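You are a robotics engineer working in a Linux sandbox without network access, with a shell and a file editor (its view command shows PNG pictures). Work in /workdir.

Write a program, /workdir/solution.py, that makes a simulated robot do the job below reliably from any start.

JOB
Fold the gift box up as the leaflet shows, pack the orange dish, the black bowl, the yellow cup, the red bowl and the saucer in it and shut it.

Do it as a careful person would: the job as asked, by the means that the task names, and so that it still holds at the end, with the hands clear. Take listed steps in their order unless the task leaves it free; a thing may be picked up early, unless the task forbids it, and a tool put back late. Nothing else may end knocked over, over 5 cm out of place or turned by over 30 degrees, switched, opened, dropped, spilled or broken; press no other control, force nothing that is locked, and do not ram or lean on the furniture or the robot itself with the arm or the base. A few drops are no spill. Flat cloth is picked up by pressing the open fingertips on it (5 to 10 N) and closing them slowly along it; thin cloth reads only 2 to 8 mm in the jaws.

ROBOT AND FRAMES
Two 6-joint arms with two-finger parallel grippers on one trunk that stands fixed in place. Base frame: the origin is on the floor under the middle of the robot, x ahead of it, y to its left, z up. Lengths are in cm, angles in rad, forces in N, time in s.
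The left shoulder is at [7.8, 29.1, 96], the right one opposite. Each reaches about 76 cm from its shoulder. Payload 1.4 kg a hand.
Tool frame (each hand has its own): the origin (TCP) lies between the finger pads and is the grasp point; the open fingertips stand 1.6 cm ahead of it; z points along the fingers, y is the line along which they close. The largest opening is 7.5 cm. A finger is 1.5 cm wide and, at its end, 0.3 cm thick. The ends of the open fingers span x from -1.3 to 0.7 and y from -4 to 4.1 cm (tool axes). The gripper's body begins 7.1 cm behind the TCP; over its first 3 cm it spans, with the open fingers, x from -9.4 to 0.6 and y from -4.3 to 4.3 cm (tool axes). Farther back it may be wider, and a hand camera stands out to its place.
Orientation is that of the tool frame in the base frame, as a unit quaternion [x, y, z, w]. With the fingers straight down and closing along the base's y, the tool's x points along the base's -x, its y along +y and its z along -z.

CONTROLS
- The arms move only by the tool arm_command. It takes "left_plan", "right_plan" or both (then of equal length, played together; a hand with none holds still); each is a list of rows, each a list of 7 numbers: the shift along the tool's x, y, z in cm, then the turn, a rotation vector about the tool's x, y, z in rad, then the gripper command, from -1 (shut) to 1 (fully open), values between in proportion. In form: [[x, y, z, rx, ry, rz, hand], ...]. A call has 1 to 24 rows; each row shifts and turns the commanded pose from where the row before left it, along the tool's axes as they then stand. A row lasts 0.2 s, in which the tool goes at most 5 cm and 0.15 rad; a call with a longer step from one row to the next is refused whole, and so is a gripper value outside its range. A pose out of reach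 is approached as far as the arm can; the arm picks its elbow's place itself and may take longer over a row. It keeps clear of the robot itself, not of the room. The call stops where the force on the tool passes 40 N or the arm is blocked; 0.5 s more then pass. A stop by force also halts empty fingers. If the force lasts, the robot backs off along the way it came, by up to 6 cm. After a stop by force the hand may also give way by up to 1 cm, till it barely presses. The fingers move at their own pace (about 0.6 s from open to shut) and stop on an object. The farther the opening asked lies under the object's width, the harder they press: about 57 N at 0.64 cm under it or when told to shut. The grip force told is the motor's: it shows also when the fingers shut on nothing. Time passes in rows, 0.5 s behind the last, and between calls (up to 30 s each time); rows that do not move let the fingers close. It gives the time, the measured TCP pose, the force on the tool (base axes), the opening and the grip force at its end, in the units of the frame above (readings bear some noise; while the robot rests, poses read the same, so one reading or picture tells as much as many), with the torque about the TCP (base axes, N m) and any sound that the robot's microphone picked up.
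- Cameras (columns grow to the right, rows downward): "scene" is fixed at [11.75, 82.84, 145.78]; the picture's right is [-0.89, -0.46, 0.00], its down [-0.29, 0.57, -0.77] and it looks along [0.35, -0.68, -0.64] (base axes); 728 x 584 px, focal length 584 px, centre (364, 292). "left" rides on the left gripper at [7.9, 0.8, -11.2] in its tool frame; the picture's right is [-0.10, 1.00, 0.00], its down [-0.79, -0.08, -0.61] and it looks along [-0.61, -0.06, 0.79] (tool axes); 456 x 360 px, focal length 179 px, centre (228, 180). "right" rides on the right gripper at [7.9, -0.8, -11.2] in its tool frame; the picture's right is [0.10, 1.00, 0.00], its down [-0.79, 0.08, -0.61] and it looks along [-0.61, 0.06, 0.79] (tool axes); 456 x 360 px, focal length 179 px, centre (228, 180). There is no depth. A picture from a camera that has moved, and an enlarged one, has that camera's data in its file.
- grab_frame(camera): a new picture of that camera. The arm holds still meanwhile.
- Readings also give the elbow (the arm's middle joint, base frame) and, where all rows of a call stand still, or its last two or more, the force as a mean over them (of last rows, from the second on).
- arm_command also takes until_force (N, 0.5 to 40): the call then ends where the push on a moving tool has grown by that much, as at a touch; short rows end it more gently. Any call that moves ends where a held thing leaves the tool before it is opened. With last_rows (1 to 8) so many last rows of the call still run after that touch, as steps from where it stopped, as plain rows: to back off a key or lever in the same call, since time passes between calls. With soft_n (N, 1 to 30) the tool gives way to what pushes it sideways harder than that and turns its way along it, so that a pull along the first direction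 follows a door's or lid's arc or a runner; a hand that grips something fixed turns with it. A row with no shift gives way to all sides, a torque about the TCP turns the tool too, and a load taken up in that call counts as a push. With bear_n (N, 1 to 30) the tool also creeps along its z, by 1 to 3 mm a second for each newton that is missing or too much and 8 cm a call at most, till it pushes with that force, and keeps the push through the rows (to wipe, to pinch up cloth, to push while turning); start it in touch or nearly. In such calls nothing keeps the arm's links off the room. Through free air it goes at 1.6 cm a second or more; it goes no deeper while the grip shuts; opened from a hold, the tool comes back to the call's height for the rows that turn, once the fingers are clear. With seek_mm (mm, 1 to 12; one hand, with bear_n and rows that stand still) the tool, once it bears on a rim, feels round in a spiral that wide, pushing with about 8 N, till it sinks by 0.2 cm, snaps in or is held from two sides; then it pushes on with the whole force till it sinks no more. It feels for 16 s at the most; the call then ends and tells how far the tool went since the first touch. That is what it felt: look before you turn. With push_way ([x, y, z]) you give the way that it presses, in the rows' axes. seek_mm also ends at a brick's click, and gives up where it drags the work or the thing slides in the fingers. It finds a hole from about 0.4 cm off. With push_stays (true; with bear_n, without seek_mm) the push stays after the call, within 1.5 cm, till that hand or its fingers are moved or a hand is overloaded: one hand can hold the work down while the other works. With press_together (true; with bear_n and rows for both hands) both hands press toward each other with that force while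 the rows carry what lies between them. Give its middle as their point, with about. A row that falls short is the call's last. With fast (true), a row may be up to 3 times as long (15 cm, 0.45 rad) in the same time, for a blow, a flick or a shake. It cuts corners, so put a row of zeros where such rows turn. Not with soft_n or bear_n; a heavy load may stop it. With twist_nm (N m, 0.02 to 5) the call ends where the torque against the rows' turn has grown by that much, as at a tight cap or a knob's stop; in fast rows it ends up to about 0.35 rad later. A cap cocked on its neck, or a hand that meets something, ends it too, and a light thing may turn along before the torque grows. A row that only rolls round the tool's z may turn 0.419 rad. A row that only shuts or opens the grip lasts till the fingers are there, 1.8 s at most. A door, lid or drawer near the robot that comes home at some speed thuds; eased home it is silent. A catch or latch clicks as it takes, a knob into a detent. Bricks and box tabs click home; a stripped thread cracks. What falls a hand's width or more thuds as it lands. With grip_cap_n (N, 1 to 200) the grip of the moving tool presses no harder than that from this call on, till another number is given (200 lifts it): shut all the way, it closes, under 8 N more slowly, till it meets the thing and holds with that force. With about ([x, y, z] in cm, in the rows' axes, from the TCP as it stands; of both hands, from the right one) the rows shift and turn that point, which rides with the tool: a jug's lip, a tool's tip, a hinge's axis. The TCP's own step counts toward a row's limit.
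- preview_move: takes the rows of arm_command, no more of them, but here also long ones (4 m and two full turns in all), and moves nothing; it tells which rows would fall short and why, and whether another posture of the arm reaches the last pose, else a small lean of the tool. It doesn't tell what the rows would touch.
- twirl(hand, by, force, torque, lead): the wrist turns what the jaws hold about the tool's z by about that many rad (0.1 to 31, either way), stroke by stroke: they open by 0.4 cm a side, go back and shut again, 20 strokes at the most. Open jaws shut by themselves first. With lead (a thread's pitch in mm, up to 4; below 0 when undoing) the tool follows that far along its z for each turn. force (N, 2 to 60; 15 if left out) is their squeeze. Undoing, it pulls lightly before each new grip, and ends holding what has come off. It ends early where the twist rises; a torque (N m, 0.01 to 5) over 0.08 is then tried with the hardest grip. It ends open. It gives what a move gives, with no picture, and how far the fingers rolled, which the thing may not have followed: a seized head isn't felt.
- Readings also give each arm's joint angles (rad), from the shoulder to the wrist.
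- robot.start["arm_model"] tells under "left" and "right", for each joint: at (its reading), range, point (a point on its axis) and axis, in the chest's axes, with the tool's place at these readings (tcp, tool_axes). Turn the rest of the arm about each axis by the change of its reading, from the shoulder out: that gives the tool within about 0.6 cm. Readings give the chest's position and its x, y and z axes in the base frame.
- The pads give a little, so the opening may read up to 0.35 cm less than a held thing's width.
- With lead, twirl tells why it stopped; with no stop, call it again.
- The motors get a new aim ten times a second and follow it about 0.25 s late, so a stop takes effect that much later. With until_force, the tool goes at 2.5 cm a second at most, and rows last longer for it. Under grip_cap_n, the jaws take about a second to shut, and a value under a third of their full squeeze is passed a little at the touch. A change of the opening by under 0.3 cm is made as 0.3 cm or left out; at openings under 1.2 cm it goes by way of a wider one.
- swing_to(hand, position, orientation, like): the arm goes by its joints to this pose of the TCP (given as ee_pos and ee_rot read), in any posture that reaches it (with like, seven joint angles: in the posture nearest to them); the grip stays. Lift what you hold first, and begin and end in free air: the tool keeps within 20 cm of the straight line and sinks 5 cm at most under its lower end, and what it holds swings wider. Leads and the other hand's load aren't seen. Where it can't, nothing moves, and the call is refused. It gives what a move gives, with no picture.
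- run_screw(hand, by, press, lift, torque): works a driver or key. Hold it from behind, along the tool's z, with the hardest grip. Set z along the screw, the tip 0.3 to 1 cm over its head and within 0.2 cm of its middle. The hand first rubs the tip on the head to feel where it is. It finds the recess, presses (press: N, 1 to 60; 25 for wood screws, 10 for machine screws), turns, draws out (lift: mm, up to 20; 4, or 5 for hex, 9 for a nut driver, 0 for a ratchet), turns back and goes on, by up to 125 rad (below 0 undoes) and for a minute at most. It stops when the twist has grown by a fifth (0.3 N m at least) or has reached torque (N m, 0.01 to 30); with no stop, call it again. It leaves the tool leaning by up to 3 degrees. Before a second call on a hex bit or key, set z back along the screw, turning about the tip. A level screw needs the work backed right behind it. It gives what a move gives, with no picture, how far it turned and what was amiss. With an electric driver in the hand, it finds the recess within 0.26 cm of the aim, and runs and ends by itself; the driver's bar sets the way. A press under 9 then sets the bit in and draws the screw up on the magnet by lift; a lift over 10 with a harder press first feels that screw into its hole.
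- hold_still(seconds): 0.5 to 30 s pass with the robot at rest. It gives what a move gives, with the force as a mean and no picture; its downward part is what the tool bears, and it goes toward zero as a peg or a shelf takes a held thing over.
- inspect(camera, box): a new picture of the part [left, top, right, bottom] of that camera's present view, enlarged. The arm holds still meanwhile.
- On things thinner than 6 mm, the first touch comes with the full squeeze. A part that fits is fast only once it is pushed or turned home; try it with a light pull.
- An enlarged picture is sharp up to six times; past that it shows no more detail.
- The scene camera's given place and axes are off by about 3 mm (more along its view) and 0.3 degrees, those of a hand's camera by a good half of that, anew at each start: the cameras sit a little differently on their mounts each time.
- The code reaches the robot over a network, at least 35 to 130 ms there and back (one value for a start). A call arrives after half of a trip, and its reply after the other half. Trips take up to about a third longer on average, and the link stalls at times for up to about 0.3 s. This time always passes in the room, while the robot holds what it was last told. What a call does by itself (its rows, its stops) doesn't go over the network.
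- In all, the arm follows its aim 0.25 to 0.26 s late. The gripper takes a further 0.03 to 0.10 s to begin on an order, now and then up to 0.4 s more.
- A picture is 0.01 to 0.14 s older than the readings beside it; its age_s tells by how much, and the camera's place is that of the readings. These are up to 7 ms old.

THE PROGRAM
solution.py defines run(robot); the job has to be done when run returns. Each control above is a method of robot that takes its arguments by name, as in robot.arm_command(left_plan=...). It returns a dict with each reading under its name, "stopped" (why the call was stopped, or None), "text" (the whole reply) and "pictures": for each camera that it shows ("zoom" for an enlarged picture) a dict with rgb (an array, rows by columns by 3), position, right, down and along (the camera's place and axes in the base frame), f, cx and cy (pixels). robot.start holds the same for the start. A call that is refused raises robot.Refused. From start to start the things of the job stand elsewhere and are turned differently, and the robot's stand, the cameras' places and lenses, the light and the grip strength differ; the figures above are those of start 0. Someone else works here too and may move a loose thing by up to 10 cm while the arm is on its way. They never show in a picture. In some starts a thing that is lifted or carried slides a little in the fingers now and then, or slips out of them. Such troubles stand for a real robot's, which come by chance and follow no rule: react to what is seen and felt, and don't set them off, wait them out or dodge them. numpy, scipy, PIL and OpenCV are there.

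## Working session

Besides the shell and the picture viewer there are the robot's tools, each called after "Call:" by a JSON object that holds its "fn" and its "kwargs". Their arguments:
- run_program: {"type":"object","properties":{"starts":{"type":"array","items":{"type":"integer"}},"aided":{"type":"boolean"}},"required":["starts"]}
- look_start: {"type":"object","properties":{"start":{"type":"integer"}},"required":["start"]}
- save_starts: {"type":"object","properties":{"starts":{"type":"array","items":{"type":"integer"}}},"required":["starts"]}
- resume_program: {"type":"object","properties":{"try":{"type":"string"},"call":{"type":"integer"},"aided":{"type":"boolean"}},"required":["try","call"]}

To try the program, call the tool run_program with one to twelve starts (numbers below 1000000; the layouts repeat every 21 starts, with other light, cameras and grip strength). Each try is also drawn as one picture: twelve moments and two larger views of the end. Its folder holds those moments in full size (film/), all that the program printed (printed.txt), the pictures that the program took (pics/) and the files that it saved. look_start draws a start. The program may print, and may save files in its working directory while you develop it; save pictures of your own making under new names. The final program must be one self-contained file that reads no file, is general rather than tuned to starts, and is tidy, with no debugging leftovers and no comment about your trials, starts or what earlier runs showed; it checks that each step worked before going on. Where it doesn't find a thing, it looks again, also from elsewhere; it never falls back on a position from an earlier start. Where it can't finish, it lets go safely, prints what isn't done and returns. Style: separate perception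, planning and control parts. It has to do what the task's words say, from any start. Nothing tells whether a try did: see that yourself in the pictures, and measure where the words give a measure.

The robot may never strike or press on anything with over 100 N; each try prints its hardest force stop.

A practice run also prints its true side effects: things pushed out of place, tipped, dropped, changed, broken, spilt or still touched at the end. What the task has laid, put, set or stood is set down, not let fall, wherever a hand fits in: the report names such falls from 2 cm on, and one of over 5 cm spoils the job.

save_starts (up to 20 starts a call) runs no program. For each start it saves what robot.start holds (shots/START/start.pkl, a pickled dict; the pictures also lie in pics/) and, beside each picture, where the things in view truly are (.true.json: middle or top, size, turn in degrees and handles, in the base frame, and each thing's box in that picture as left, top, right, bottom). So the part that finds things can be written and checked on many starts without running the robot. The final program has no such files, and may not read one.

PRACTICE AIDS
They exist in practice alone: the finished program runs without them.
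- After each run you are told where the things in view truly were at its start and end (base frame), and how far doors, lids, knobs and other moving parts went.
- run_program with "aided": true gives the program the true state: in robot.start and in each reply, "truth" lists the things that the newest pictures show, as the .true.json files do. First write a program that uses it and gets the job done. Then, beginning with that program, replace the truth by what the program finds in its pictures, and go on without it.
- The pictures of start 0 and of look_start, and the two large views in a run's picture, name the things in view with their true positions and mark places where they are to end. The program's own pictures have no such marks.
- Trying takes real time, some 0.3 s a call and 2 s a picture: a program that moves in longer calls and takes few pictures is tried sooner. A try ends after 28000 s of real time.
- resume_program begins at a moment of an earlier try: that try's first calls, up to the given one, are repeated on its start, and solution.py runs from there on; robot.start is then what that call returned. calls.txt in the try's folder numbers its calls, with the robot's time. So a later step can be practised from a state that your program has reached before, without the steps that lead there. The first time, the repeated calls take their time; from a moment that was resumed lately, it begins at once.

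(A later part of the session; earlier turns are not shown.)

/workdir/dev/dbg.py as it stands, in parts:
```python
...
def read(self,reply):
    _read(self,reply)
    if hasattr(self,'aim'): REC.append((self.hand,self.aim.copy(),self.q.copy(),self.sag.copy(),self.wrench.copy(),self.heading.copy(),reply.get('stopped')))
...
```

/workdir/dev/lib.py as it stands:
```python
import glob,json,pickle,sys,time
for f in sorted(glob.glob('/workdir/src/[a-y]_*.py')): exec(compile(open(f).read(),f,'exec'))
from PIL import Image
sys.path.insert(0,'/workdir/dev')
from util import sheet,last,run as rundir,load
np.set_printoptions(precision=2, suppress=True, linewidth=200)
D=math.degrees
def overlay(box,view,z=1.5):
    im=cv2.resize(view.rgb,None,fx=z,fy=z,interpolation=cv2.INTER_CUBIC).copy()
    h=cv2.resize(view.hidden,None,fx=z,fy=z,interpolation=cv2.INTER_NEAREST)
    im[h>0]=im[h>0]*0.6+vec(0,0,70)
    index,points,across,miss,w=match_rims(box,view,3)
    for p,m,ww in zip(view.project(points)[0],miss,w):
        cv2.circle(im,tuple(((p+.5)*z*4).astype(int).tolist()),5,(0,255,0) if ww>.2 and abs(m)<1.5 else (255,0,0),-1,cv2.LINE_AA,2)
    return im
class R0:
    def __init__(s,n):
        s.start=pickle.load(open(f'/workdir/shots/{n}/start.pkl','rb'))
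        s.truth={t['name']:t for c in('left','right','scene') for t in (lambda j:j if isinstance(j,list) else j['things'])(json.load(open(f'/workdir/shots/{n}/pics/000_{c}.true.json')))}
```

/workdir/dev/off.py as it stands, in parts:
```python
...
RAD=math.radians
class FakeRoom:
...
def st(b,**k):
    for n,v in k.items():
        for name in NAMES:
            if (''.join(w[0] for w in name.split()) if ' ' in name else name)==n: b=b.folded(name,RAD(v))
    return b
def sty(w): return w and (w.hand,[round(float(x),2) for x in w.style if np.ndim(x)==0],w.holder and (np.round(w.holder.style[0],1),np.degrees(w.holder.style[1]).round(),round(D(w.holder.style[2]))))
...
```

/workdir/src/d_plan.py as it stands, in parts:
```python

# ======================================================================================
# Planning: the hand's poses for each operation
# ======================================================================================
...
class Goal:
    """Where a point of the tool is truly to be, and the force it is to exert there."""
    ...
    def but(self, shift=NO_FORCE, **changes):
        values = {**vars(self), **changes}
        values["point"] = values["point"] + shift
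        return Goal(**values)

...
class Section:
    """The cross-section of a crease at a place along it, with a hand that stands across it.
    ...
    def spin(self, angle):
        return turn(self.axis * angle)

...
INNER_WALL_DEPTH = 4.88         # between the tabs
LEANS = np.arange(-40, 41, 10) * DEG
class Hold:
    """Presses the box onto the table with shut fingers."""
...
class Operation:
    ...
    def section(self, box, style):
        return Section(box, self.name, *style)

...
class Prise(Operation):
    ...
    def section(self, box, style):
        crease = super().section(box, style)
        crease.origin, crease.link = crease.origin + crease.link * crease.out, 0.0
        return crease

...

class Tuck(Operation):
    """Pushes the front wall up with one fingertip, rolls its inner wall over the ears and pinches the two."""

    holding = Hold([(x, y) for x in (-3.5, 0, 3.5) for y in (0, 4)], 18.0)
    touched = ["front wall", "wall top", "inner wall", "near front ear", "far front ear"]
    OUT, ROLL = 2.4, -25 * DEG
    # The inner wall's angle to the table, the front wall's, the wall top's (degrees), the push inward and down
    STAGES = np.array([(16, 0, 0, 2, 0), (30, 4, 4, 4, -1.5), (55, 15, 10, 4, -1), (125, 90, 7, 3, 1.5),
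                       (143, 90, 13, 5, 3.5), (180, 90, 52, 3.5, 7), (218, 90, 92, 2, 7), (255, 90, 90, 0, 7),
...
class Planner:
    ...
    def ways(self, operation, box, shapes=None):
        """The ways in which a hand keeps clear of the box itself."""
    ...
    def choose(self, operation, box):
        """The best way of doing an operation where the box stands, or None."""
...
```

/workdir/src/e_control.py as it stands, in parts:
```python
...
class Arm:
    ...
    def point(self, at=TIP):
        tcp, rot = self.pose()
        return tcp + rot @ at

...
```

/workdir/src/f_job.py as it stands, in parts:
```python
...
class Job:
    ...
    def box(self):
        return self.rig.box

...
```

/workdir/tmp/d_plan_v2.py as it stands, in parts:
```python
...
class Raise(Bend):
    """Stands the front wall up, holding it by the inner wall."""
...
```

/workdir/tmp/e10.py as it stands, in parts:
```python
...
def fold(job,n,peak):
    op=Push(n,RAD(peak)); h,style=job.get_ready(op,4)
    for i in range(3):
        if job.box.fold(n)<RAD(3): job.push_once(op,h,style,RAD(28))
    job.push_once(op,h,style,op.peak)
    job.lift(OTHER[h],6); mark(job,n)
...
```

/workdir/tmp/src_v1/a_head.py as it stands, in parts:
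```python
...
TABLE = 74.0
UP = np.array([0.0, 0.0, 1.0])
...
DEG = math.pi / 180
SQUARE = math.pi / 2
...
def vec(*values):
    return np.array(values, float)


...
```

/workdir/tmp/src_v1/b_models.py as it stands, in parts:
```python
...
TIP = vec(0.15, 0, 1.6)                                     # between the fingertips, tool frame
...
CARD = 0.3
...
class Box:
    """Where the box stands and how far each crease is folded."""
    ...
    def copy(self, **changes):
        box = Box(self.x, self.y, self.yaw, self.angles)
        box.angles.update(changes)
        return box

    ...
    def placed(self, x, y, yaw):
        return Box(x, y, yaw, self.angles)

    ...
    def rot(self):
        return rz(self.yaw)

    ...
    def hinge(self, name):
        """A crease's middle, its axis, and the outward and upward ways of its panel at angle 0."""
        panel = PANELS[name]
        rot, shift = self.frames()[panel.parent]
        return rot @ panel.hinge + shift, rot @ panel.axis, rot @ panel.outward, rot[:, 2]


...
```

```bash
cd /workdir; cut -c1-220 runs/044_start10/log.txt
```

```text
 choose Tuck inner wall ('right', [0.0, 1.0, 0.0], (array([0, 4]), array([-16., -16.,   0.]), 180)) 1.3s
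123 t292 look sh0.96/174/2 box 40.9,-12.9,19/40.9,-13.0,19 iw 16 ns 79/77 nfe 86/86 nbe 89±10/87 fs 84/85 ffe 87/86 fbe -12/-12
128 t300 look sh0.97/216/7 box 40.8,-12.9,19/40.9,-13.0,19 iw 16/16 ns 78/77 nfe 86 nbe 83±3/87 fs 84/85 ffe 87/86 fbe -12/-12
  133 t304 30 fw -0 wt 6 iw 26 nfe 86 ffe 86 ns 77 fs 85 [40.9, -12.9, 74.1] 19.0 0 S42 o0.00 [ -0.5 -18.4   1.3] [ -0.  -18.    0.7] [ 1.  5. -1.]
  136 t307 55 fw 8 wt 14 iw 45 nfe 86 ffe 86 ns 77 fs 85 [40.9, -12.9, 74.1] 19.0 0 S41 o0.00 [ -0.5 -16.2   4. ] [ -0.  -16.4   3.4] [ 1.  4. -0.]
  139 t310 90 fw 42 wt 12 iw 52 nfe 86 ffe 86 ns 77 fs 85 [40.9, -12.9, 74.1] 19.0 0 S0 o0.95 [ -0.5 -12.    7.3] [  0.  -12.6   7.2] [1. 2. 1.]
  142 t313 125 fw 84 wt 8 iw 42 nfe 88 ffe 89 ns 77 fs 85 [40.9, -12.9, 74.1] 19.0 0 S0 o4.51 [-0.4 -6.5  8.3] [-0.  -7.6  8. ] [ 0.  1. -1.]
  145 t316 150 fw 91 wt 12 iw 52 nfe 92 ffe 91 ns 77 fs 85 [40.9, -12.9, 74.1] 19.0 0 S0 o5.12 [-0.4 -5.   7.3] [-0.  -6.7  7.2] [-0.  1. -3.]
  148 t319 175 fw 90 wt 12 iw 71 nfe 91 ffe 90 ns 78 fs 85 [40.9, -12.9, 74.1] 19.0 0 S2 o4.39 [-0.4 -4.7  6.2] [-0.  -6.   6.1] [ 0.  1. -5.]
  151 t321 200 fw 91 wt 7 iw 88 nfe 91 ffe 93 ns 78 fs 85 [40.9, -12.9, 74.1] 19.0 0 S6 o3.38 [-0.4 -5.4  5.6] [-0.  -5.8  4.8] [ 1.  2. -7.]
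  154 t324 220 fw 90 wt 7 iw 100 nfe 90 ffe 90 ns 80 fs 85 [40.9, -12.9, 74.1] 19.0 0 S12 o3.08 [-0.4 -5.7  4.9] [-0.  -6.1  3.8] [  1.   2. -11.]
  157 t326 240 fw 90 wt 9 iw 114 nfe 90 ffe 90 ns 82 fs 85 [40.9, -12.9, 74.1] 19.0 0 S23 o2.47 [-0.5 -6.3  4.3] [-0.  -6.7  3.2] [  1.   1. -11.]
  160 t328 255 fw 90 wt 14 iw 120 nfe 90 ffe 90 ns 84 fs 85 [40.9, -12.9, 74.1] 19.0 0 S37 o2.06 [-0.5 -6.7  4. ] [-0.  -7.2  3. ] [ 1. -1. -9.]
  163 t331 270 fw 90 wt 24 iw 126 nfe 90 ffe 90 ns 86 fs 86 [40.9, -12.9, 74.1] 19.0 0 S30 o1.39 [-0.5 -7.5  4. ] [-0.  -7.8  2.9] [  1.  -0. -12.]
  167 t333 pinch fw 90 wt 36 iw 126 nfe 90 ffe 90 ns 87 fs 87 [40.9, -12.9, 74.1] 19.0 0 S56 o1.09 [-0.5 -7.7  4. ] [-0.  -7.8  2.9] [  1.  -0. -12.]
MARK 167 pinched
  171 t337 free fw 52 wt 15 iw 74 nfe 86 ffe 86 ns 79 fs 87 [40.9, -12.9, 74.1] 19.0 0 S0 o2.57 [-0.2 -7.8  9.5] [-0.  -7.8  9.9] [0. 0. 3.]
MARK 171 free
```

```bash
cd /workdir; python3 - <<'E'
s=open('src/d_plan.py').read()
a=s.index('class Tuck(Operation):'); b=s.index('# ======================================================================================\n# Planning: reach')
new='''class Raise(Operation):
    """Pushes the front wall up, with a fingertip at the edge of the inner wall."""

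    holding = Hold([(x, y) for x in (-3.5, 0, 3.5) for y in (0, 4)], 18.0)
    touched = ["front wall", "wall top", "inner wall", "near front ear", "far front ear"]
    OUT, ROLL = 2.4, -25 * DEG

    def __init__(self, peak=130 * DEG):
        super().__init__("inner wall", peak)

    def styles(self, box):
        return itertools.product(self.places, (1, -1), LEANS[2:-2])

    def support(self, box, style):
        return [box.point((x, -8, 0)) for x in (-4, 4)]

    def stages(self, box):
        """Rows of the front wall's, wall top's and inner wall's angles, and the push inward and downward."""
        return [(*self.rest(box), 2, 0), (4, 6, 26, 3, -3), (20, 9, 34, 3, -2.5), (90, 8, 36, 3, 1)]

    def rest(self, box):
        return [box.angles[name] / DEG for name in ("front wall", "wall top", "inner wall")]

    def stage(self, box, angle):
        """The stage at which the inner wall has an angle to the table."""
        rows = np.array(self.stages(box))
        return [np.interp(angle / DEG, np.maximum.accumulate(rows[:, :3].sum(1)), column) for column in rows.T]

    def shape(self, box, angle):
        return box.copy(**dict(zip(self.touched, vec(*self.stage(box, angle)[:3]) * DEG)))

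    def angles(self, box):
        return np.linspace(sum(self.rest(box)) * DEG, self.peak, 4)

    def shapes(self, box):
        return [self.shape(box, angle) for angle in self.angles(box)]

    def roll(self, angle):
        return self.ROLL

    def opening(self, angle, snug):
        return 0.0

    def goal(self, box, style, angle):
        wall, roll = Section(box, "front wall", *style), self.roll(angle)
        corner = self.shape(box, angle).hinge("inner wall")[0] + style[0] * wall.axis
        finger = wall.spin(max(angle, SQUARE + roll))
        tip = corner + wall.spin(angle) @ wall.out * INNER_WALL_DEPTH - finger @ wall.out * (INNER_WALL_DEPTH - self.OUT)
        tip += finger @ wall.out * max(0.0, TABLE + 0.3 - tip[2]) / math.cos(roll) + wall.corner * UP
        tip += np.interp(angle / DEG, (150, 210), (CARD, 0)) * wall.out - finger @ UP * CARD / 2
        opening = self.opening(angle, ((wall.origin - tip) @ wall.out + CARD / 2) / math.cos(roll))
        inward, down = self.stage(box, angle)[3:]
        return Goal(tip, wall.spin(roll) @ wall.upright, TIP - wall.outer * opening / 2, opening,
                    -inward * wall.out - down * UP)

    def goals(self, box, style):
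        first, *others = [self.goal(box, style, angle) for angle in self.angles(box)]
        return [first.but(box.rot @ vec(0, -1.5, 0))] + others


class Break(Operation):
    """Folds the narrow wall top, which wouldn't give before the inner wall does, in jaws that reach down to its crease."""

    touched = Raise.touched
    TILT, FRONT = 45 * DEG, 38 * DEG

    def __init__(self):
        super().__init__("inner wall", SQUARE + self.TILT - self.FRONT)

    def styles(self, box):
        return itertools.product(self.places, (1, -1), LEANS[2:-2])

    def support(self, box, style):
        return [box.point((x, -8, 0)) for x in (-4, 4)]

    def shape(self, box, angle):
        front = np.interp(angle, (self.peak - 25 * DEG, self.peak), (box.fold("front wall"), self.FRONT))
        return box.copy(**{"front wall": front, "wall top": angle - box.angles["inner wall"]})

    def shapes(self, box):
        return [self.shape(box, angle) for angle in self.angles(box)]

    def goal(self, box, style, angle, opening=0.0):
        """The inner fingertip just under the crease, the jaws at an angle to the front wall."""
        shape = self.shape(box, angle)
        crease = self.section(shape, style)
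        moment = 19.0 * min(1.0, (angle - box.fold("inner wall")) / (10 * DEG))
        return Goal(crease.origin + CARD / 2 * crease.up - 0.2 * crease.out + crease.corner * UP,
                    crease.spin(angle - SQUARE) @ crease.upright, TIP - crease.outer * 0.3, opening,
                    -moment / 5.1 / math.cos(shape.fold("front wall")) * UP, moment * crease.axis)

    def goals(self, box, style):
        first, *others = self.angles(box)
        return [self.goal(box, style, first, 2.2)] + [self.goal(box, style, angle) for angle in others]


class Tuck(Raise):
    """Rolls the inner wall over the ears with one finger, then pinches both walls till the tabs are home."""

    holding = Hold([(0, 4), (-3.5, 4), (3.5, 4), (0, 11), (0, 17)], 16.0)
    OUT = 2.9

    def __init__(self):
        super().__init__(3 * SQUARE)

    def stages(self, box):
        front, top, inner = self.rest(box)
        return [(front, top, inner, 1, 0), (75, top + 10, inner + 8, 3, 1.5), (88, top + 22, inner + 14, 3, 4),
                (90, 92, 55, 2, 6), (90, 85, 95, 0, 7)]

    def roll(self, angle):
        return float(np.interp(angle / DEG, (200, 255), (self.ROLL, 0)))

    def opening(self, angle, snug):
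        return float(np.interp(angle / DEG, (172, 192), (5.6, snug)))


'''
open('src/d_plan.py','w').write(s[:a]+new+s[b:])
E
cat > tmp/t5.py <<'E'
exec(open('/workdir/dev/off.py').read())
pl=Planner(FakeRoom(23)); b=st(Box(40.9,-13,RAD(19)),ns=78,fs=84,nfe=86,ffe=86,nbe=87,fbe=-12); b.angles['inner wall']=RAD(16)
def W(b,f,t,i): return b.copy(**{'front wall':RAD(f),'wall top':RAD(t),'inner wall':RAD(i)})
for op,bb in ((Raise(),b),(Break(),W(b,50,0,24)),(Tuck(),W(b,50,48,20))):
    print(len(pl.ways(op,bb)),sty(pl.choose(op,bb)))
    for g in op.goals(bb.placed(0,0,0),(0,1,0)): print('  ',g.point,round(g.opening,2),g.force,g.rot[:,2])
E
python3 tmp/t5.py
```

```text
60 ('right', [1.5, 1.0, 0.0], (array([3.5, 4. ]), array([ -0., -22.,   0.]), 180))
   [  0.   -20.52  74.24] 0.0 [-0.  2. -0.] [ 0.    0.42 -0.91]
   [  0.   -16.49  77.34] 0.0 [0.   3.   2.67] [ 0.    0.42 -0.91]
   [  0.   -12.78  80.95] 0.0 [0.   3.   1.07] [ 0.    0.42 -0.91]
   [ 0.   -7.84 81.85] 0.0 [-0.   3.  -0.8] [ 0.    0.42 -0.91]
36 ('right', [1.5, 1.0, 0.17], None)
   [  0.  -11.7  78. ] 2.2 [-0. -0. -0.] [ 0.    0.28 -0.96]
   [  0.  -11.7  78. ] 0.0 [-0.  -0.  -5.8] [ 0.   -0.14 -0.99]
   [  0.   -11.73  77.98] 0.0 [-0.   -0.   -5.76] [ 0.   -0.54 -0.84]
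   [  0.   -12.44  77.28] 0.0 [-0.   -0.   -4.73] [ 0.   -0.71 -0.71]
48 ('right', [0.0, 1.0, 0.0], (array([ 0, 17]), array([0., 0., 0.]), 180))
   [  0.   -12.42  81.36] 5.6 [-0.  1. -0.] [ 0.    0.42 -0.91]
   [ 0.   -6.59 80.3 ] 5.6 [-0.    3.   -2.12] [ 0.    0.42 -0.91]
   [ 0.   -5.73 77.62] 3.22 [-0.    2.39 -5.21] [ 0.    0.28 -0.96]
   [ 0.   -7.84 76.41] 0.98 [-0.  0. -7.] [ 0.  0. -1.]
```

```bash
cd /workdir && ls && wc src/* dev/* && cat src/a_head.py src/b_models.py
```

```text
__pycache__
dev
pics
runs
shots
solution.py
src
start0
tmp
    74    242   1625 src/a_head.py
   301   1854  13548 src/b_models.py
   402   2526  20317 src/c_see.py
   541   2915  24087 src/d_plan.py
   226   1094  10400 src/e_control.py
   221   1157  11476 src/f_job.py
    19     59    773 dev/base0.py
   121    475   7435 dev/dbg.py
    87    327   4948 dev/exp.py
    49    120   2183 dev/kin.py
    19     59   1077 dev/lib.py
     7     42    301 dev/mk.sh
    33    141   1706 dev/off.py
    12     64    710 dev/pics.py
    22     72   1103 dev/util.py
    17     92    845 dev/v.sh
  2151  11239 102534 total
"""Fold a mailer box from its flat blank, pack five dishes in it and shut it.

Parts: models (arm, hand, box), perception, planning, control and the job itself.
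Lengths are in cm, forces in N and angles in rad unless a name or a comment says degrees.
"""
import itertools
import math

import cv2
import numpy as np
from scipy.spatial import ConvexHull, cKDTree
from scipy.spatial.transform import Rotation

TABLE = 74.0
UP = np.array([0.0, 0.0, 1.0])
HANDS = {"left": 1.0, "right": -1.0}
OTHER = {"left": "right", "right": "left"}
DEG = math.pi / 180
SQUARE = math.pi / 2


class Failed(Exception):
    """A step of the job could not be done."""


def vec(*values):
    return np.array(values, float)


def unit(v):
    v = np.asarray(v, float)
    return v / np.linalg.norm(v)


def turn(rotvec):
    """Rotation matrix of a rotation vector."""
    return cv2.Rodrigues(np.asarray(rotvec, float))[0]


def rotvec_of(matrix):
    return Rotation.from_matrix(matrix).as_rotvec()


def rx(a):
    return turn((a, 0, 0))


def ry(a):
    return turn((0, a, 0))


def rz(a):
    return turn((0, 0, a))


def axes(z, x):
    """Orientation with the given z axis and its x axis as near to x as can be."""
    z = unit(z)
    x = unit(np.asarray(x, float) - np.dot(x, z) * z)
    return np.stack([x, np.cross(z, x), z], 1)


def dot(a, b):
    return (a * b).sum(-1)


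def steps(first, last, step):
    """Evenly spaced values after first, up to last, at most a step apart."""
    return np.linspace(first, last, math.ceil(abs(last - first) / step + 1e-6) + 1)[1:]


def wrap(a):
    return (a + math.pi) % (2 * math.pi) - math.pi


# ======================================================================================
# Models: the arm and the hand
# ======================================================================================

JOINT_LOW = vec(-2.583, -1.536, 0.39, -1.536, 0.035, -2.059)
JOINT_HIGH = vec(3.019, 2.059, 3.054, 1.536, 3.107, 2.059)
JOINT_STIFFNESS = vec(80, 80, 80, 10, 10, 10)               # N m / rad
JOINT_SLACK = vec(4.0, 17.0, 6.0, 11.0, 8.5, 5.0) / 1000    # lag that friction causes
UPPER_ARM = 26.4
FOREARM = math.hypot(24.5, 6.0)
FOREARM_KINK = math.atan2(6.0, 24.5)
WRIST_LINK = 7.4
WRIST_TO_TCP = vec(4.4, 0, 16.63)
FULL_OPENING = 7.5
TIP = vec(0.15, 0, 1.6)                                     # between the fingertips, tool frame


def arm_base(hand):
    return vec(6, 30 * HANDS[hand], 96)


def arm_plane(heading):
    """The outward and the sideways direction of an arm."""
    cos, sin = np.cos(heading), np.sin(heading)
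    return np.stack([cos, sin, 0 * cos], -1), np.stack([-sin, cos, 0 * cos], -1)


def arm_chain(hand, q):
    """TCP, tool orientation, and the shoulder, elbow and two wrist points, of one or many postures."""
    s = HANDS[hand]
    out, side = arm_plane(-s * q[..., 0])

    def ahead(pitch):
        return np.cos(pitch)[..., None] * out - np.sin(pitch)[..., None] * UP

    forearm = q[..., 1] + q[..., 2] - SQUARE
    hand_pitch = forearm + q[..., 3]
    shoulder = arm_base(hand) + 2 * out
    elbow = shoulder + UPPER_ARM * ahead(q[..., 1] - SQUARE)
    pitch = elbow + FOREARM * ahead(forearm - FOREARM_KINK)
    wrist = pitch + WRIST_LINK * ahead(hand_pitch)
    yaw, roll = s * (q[..., 4:5] - SQUARE), -s * q[..., 5:6]
    z = np.cos(yaw) * ahead(hand_pitch) + np.sin(yaw) * side
    y = (np.cos(roll) * (np.cos(yaw) * side - np.sin(yaw) * ahead(hand_pitch))
         + np.sin(roll) * ahead(hand_pitch - SQUARE))
    rot = np.stack([np.cross(y, z), y, z], -1)
    return wrist + rot @ WRIST_TO_TCP, rot, (shoulder, elbow, pitch, wrist)


def forward(hand, q):
    return arm_chain(hand, q)[:2]


def inverse(hand, tcp, rot):
    """Joint angles for one or many tool poses; NaN beyond the arm's length."""
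    s = HANDS[hand]
    d = tcp - rot @ WRIST_TO_TCP - arm_base(hand)
    heading = np.arctan2(d[..., 1], d[..., 0])
    out, side = arm_plane(heading)
    y, z = rot[..., 1], rot[..., 2]
    pitch = wrap(np.arctan2(-z[..., 2], dot(z, out)) - SQUARE) + SQUARE
    yaw = np.arcsin(np.clip(dot(z, side), -1, 1))
    cos, sin = np.cos(pitch), np.sin(pitch)
    roll = np.arctan2(dot(y, out) * sin + y[..., 2] * cos,
                      dot(y, side) * np.cos(yaw) + (y[..., 2] * sin - dot(y, out) * cos) * np.sin(yaw))
    far, up = dot(d, out) - 2 - WRIST_LINK * cos, d[..., 2] + WRIST_LINK * sin
    c = (far ** 2 + up ** 2 - UPPER_ARM ** 2 - FOREARM ** 2) / (2 * UPPER_ARM * FOREARM)
    bend = np.arccos(np.where(np.abs(c) <= 1, c, np.nan))
    q2 = np.arctan2(far, up) - np.arctan2(FOREARM * np.sin(bend), UPPER_ARM + FOREARM * c)
    q3 = bend + FOREARM_KINK
    return np.stack([-s * heading, q2, q3, pitch - (q2 + q3 - SQUARE), SQUARE + s * yaw, -s * roll], -1)


def joint_margin(q):
    """Distance of the nearest joint from its limit; negative when the pose is out of reach."""
    return np.nan_to_num(np.minimum(q - JOINT_LOW, JOINT_HIGH - q).min(-1), nan=-1.0)


def jacobian(hand, q, point):
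    """Velocity of a point riding on the tool (cm) and the tool's spin, per joint (6 x 6)."""
    s = HANDS[hand]
    _, rot, (shoulder, elbow, pitch, wrist) = arm_chain(hand, q)
    side = arm_plane(-s * q[..., 0])[1]
    across = np.cross(wrist - pitch, side) / WRIST_LINK
    spin = np.stack([0 * side - s * UP, side, side, side, s * across, -s * rot[..., 2]], -2)
    at = np.stack([0 * side + arm_base(hand), shoulder, elbow, pitch, wrist, wrist], -2)
    return np.concatenate([np.cross(spin, point[..., None, :] - at), spin], -1).swapaxes(-1, -2)


def give(hand, q, point, force, moment):
    """How far the soft joints have to be commanded beyond q to exert a load (moment in N cm)."""
    load = np.concatenate([force, moment], -1)
    return dot(jacobian(hand, q, point).swapaxes(-1, -2), load[..., None, :]) / 100 / JOINT_STIFFNESS


def corners(xs, ys, zs):
    return np.array([(x, y, z) for x in xs for y in ys for z in zs], float)


def hand_hulls(opening):
    """The hand as convex point sets in its tool frame: two fingers of four parts, body and camera."""
    sections = [(1.6, -0.4, 0.25), (-1.0, -3.0, 0.55), (-3.4, -5.6, 1.6), (-5.0, -9.6, 2.6),
                (-7.1, -9.6, 2.2)]              # along a finger: z, least x, thickness
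    hulls = []
    for side in (-1, 1):
        rings = [corners((x, 0.7), (side * opening / 2, side * (opening / 2 + t)), (z,))
                 for z, x, t in sections]
        hulls += [np.vstack(pair) for pair in zip(rings, rings[1:])]
    hulls.append(corners((-9.4, 0.7), (-4.4, 4.4), (-7.1, -10.1)))
    hulls.append(np.array([(3.0 * math.cos(a) - 4.4, 3.0 * math.sin(a), z)
                           for a in np.arange(8) * math.pi / 4 for z in (-10, -20)]))
    hulls.append(corners((-1.5, 7.0), (-1.5, 1.5), (-12.2, -13.8)))
    hulls.append(corners((6.6, 10.0), (-2.2, 2.2), (-10.3, -13.8)))
    return hulls


def link_hulls(hand, q):
    """Upper arm, forearm and wrist as convex point sets in the base frame."""
    joints = arm_chain(hand, q)[2]
    ball = np.vstack([np.eye(3), -np.eye(3), corners((-1, 1), (-1, 1), (-1, 1)) * 0.6])
    return [np.vstack([a + ball * radius, b + ball * radius])
            for a, b, radius in zip(joints, joints[1:], (6.5, 6.5, 4.5))]


HAND_BALLS = np.array([(0, 0, 0.3, 1.3), (-1.8, 0, -2.6, 2.6), (-2, 2, -7.6, 3.4), (-2, -2, -7.6, 3.4),
                       (-7, 2, -7.6, 3.4), (-7, -2, -7.6, 3.4), (-4.4, 0, -12, 3.4), (-4.4, 0, -17, 3.8),
                       (3, 0, -13, 1.9), (8.3, 0, -12, 2.8)])


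def arm_balls(hand, q, opening=0.0):
    """Centres and radii of balls that stand for the arm in one or many postures."""
    tcp, rot, (shoulder, elbow, pitch, wrist) = arm_chain(hand, q)
    spread = vec(0, opening / 2, 0, 0)
    balls = np.vstack([HAND_BALLS[:2] - spread, HAND_BALLS[:2] + spread, HAND_BALLS[2:]])
    centres = [tcp + rot @ ball[:3] for ball in balls] + [wrist, pitch]
    centres += [pitch + k / 4 * (elbow - pitch) for k in (1, 2, 3, 4)]
    centres += [elbow + k / 3 * (shoulder - elbow) for k in (1, 2)]
    return np.stack(centres, -2), np.concatenate([balls[:, 3], [4.2, 4.5, 5, 5.5, 6, 6.5, 6.5, 6.5]])


# ======================================================================================
# Models: the box
# ======================================================================================
# Box frame: origin on the table under the middle of the floor, y toward the lid, z up.
# "Near" panels lie at negative x, "far" ones at positive x.  A crease reads 0 when flat.

CARD = 0.3
CREASE_STIFFNESS = 4.1          # N cm / rad for each cm of crease
CREASE_YIELD = 13 * DEG         # a crease keeps nothing of a fold up to this angle
CREASE_KEEPS = 0.655            # and about this share of what goes beyond it


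class Panel:
    def __init__(self, name, parent, hinge, outward, outline):
        self.name, self.parent = name, parent
        self.hinge = vec(*hinge, 0)
        self.outward = vec(*outward, 0)
        self.axis = np.cross(self.outward, UP)
        self.outline = np.array(outline, float)
        self.length = float(((self.outline - hinge) @ outward).max())
        self.stiffness = CREASE_STIFFNESS * np.ptp((self.outline - hinge) @ self.axis[:2])


def mirrored(half):
    return half + [(-x, y) for x, y in half[::-1]]


def blank_panels():
    """The panels of the blank as it lies flat, parents first."""
    panels = [
        Panel("floor", None, (0, 0), (0, 1), mirrored([(8.15, -8.67), (8.15, 8.66)])),
        Panel("front wall", "floor", (0, -8.67), (0, -1), mirrored([(8.33, -8.67), (8.33, -13.77)])),
        Panel("wall top", "front wall", (0, -13.77), (0, -1), mirrored([(7.9, -13.77), (7.9, -14.45)])),
        Panel("inner wall", "wall top", (0, -14.45), (0, -1),
              mirrored([(7.9, -14.45), (7.6, -19.33), (6.25, -19.33), (6.1, -19.65), (2.9, -19.65),
                        (2.75, -19.33)])),
        Panel("back wall", "floor", (0, 8.66), (0, 1), mirrored([(8.17, 8.66), (8.17, 13.74)])),
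        Panel("lid", "back wall", (0, 13.74), (0, 1), mirrored([(7.7, 13.74), (7.7, 30.05)])),
        Panel("flap", "lid", (0, 30.05), (0, 1), mirrored([(7.25, 30.05), (6.05, 34.3)])),
    ]
    for side, s in (("near", -1), ("far", 1)):
        for name, parent, hinge, outward, outline in (
                ("side", "floor", (8.15, 0), (1, 0),
                 [(8.15, -8.32), (13.27, -8.32), (13.27, 8.32), (8.15, 8.32)]),
                ("front ear", side + " side", (10.8, -8.32), (0, -1),
                 [(8.48, -8.32), (13.07, -8.32), (13.07, -12.35), (12.1, -14.3), (8.48, -14.3)]),
                ("back ear", side + " side", (10.8, 8.32), (0, 1),
                 [(8.48, 8.32), (13.07, 8.32), (13.07, 12.2), (12.1, 14.1), (8.48, 14.1)]),
                ("wing", "lid", (7.7, 22), (1, 0),
                 [(7.7, 29.38), (12.0, 27.75), (12.0, 19.1), (11.1, 17.3), (10.3, 16.05),
                  (9.44, 15.1), (8.6, 14.6), (7.7, 14.44)])):
            panels.append(Panel(f"{side} {name}", parent, (s * hinge[0], hinge[1]),
                                (s * outward[0], outward[1]), [(s * x, y) for x, y in outline]))
    return {p.name: p for p in panels}


PANELS = blank_panels()
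NAMES = list(PANELS)
SLOTS = [[(s * x, y) for x, y in ((2.67, -7.8), (6.34, -7.8), (6.34, -8.25), (2.67, -8.25))]
         for s in (-1, 1)]


def creases_of(name):
    return ["wall top", "inner wall"] if name == "inner wall" else [name]


def kept_angle(name, peak):
    """The angle that a panel springs back to from its farthest fold."""
    return CREASE_KEEPS * max(0.0, peak - CREASE_YIELD * len(creases_of(name)))


def peak_for(name, angle):
    return angle / CREASE_KEEPS + CREASE_YIELD * len(creases_of(name))


def crease_moment(name, angle, rest):
    """What it takes to hold a panel at an angle, when it lay at rest at another."""
    return PANELS[name].stiffness / len(creases_of(name)) * (angle - max(rest, kept_angle(name, angle)))


class Box:
    """Where the box stands and how far each crease is folded."""

    def __init__(self, x, y, yaw, angles=None):
        self.x, self.y, self.yaw = x, y, yaw
        self.angles = dict(angles or dict.fromkeys(NAMES[1:], 0.0))

    def copy(self, **changes):
        box = Box(self.x, self.y, self.yaw, self.angles)
        box.angles.update(changes)
        return box

    def fold(self, name):
        """A panel's angle; the inner wall's is taken over both creases at the top of the front wall."""
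        return sum(self.angles[crease] for crease in creases_of(name))

    def folded(self, name, angle):
        return self.copy(**dict.fromkeys(creases_of(name), angle / len(creases_of(name))))

    def placed(self, x, y, yaw):
        return Box(x, y, yaw, self.angles)

    @property
    def rot(self):
        return rz(self.yaw)

    def point(self, local):
        return vec(self.x, self.y, TABLE) + self.rot @ np.asarray(local, float)

    def local(self, point):
        return (np.asarray(point, float) - vec(self.x, self.y, TABLE)) @ self.rot

    def frames(self):
        """Per panel (R, t), taking points of the flat blank's middle plane to the base frame."""
        frames = {"floor": (self.rot, vec(self.x, self.y, TABLE + CARD / 2))}
        for name in NAMES[1:]:
            panel = PANELS[name]
            rot, shift = frames[panel.parent]
            own = turn(panel.axis * self.angles[name])
            frames[name] = (rot @ own, shift + rot @ (panel.hinge - own @ panel.hinge))
        return frames

    def hinge(self, name):
        """A crease's middle, its axis, and the outward and upward ways of its panel at angle 0."""
        panel = PANELS[name]
        rot, shift = self.frames()[panel.parent]
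        return rot @ panel.hinge + shift, rot @ panel.axis, rot @ panel.outward, rot[:, 2]


def inside(outline, points):
    """Which of the 2-d points lie in the polygon."""
    a, b = outline[None], np.roll(outline, -1, 0)[None]
    x, y = points[:, :1], points[:, 1:2]
    spans = (a[..., 1] > y) != (b[..., 1] > y)
    cross = a[..., 0] + (y - a[..., 1]) * (b[..., 0] - a[..., 0]) / (b[..., 1] - a[..., 1] + 1e-12)
    return (spans & (x < cross)).sum(1) % 2 == 1



def card_samples(spacing=1.1):
    """Points all over the flat blank, with the index of the panel that each lies on."""
    rows = []
    for k, panel in enumerate(PANELS.values()):
        low, high = panel.outline.min(0), panel.outline.max(0)
        grid = np.array(list(itertools.product(np.arange(low[0] + 0.6, high[0], spacing),
                                               np.arange(low[1] + 0.6, high[1], spacing))))
        rim = [a + (b - a) * part for a, b in zip(panel.outline, np.roll(panel.outline, -1, 0))
               for part in steps(0, 1, 0.7 / np.linalg.norm(b - a))]
        rows += [(k, x, y, 0) for x, y in (*grid[inside(panel.outline, grid)], *rim)]
    rows = np.array(rows)
    return rows[:, 0].astype(int), rows[:, 1:]


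CARD_PANEL, CARD_POINT = card_samples()


def card_points(box):
    frames = box.frames()
    rots, shifts = (np.array([frames[name][k] for name in NAMES]) for k in (0, 1))
    return np.einsum("nij,nj->ni", rots[CARD_PANEL], CARD_POINT) + shifts[CARD_PANEL]
```

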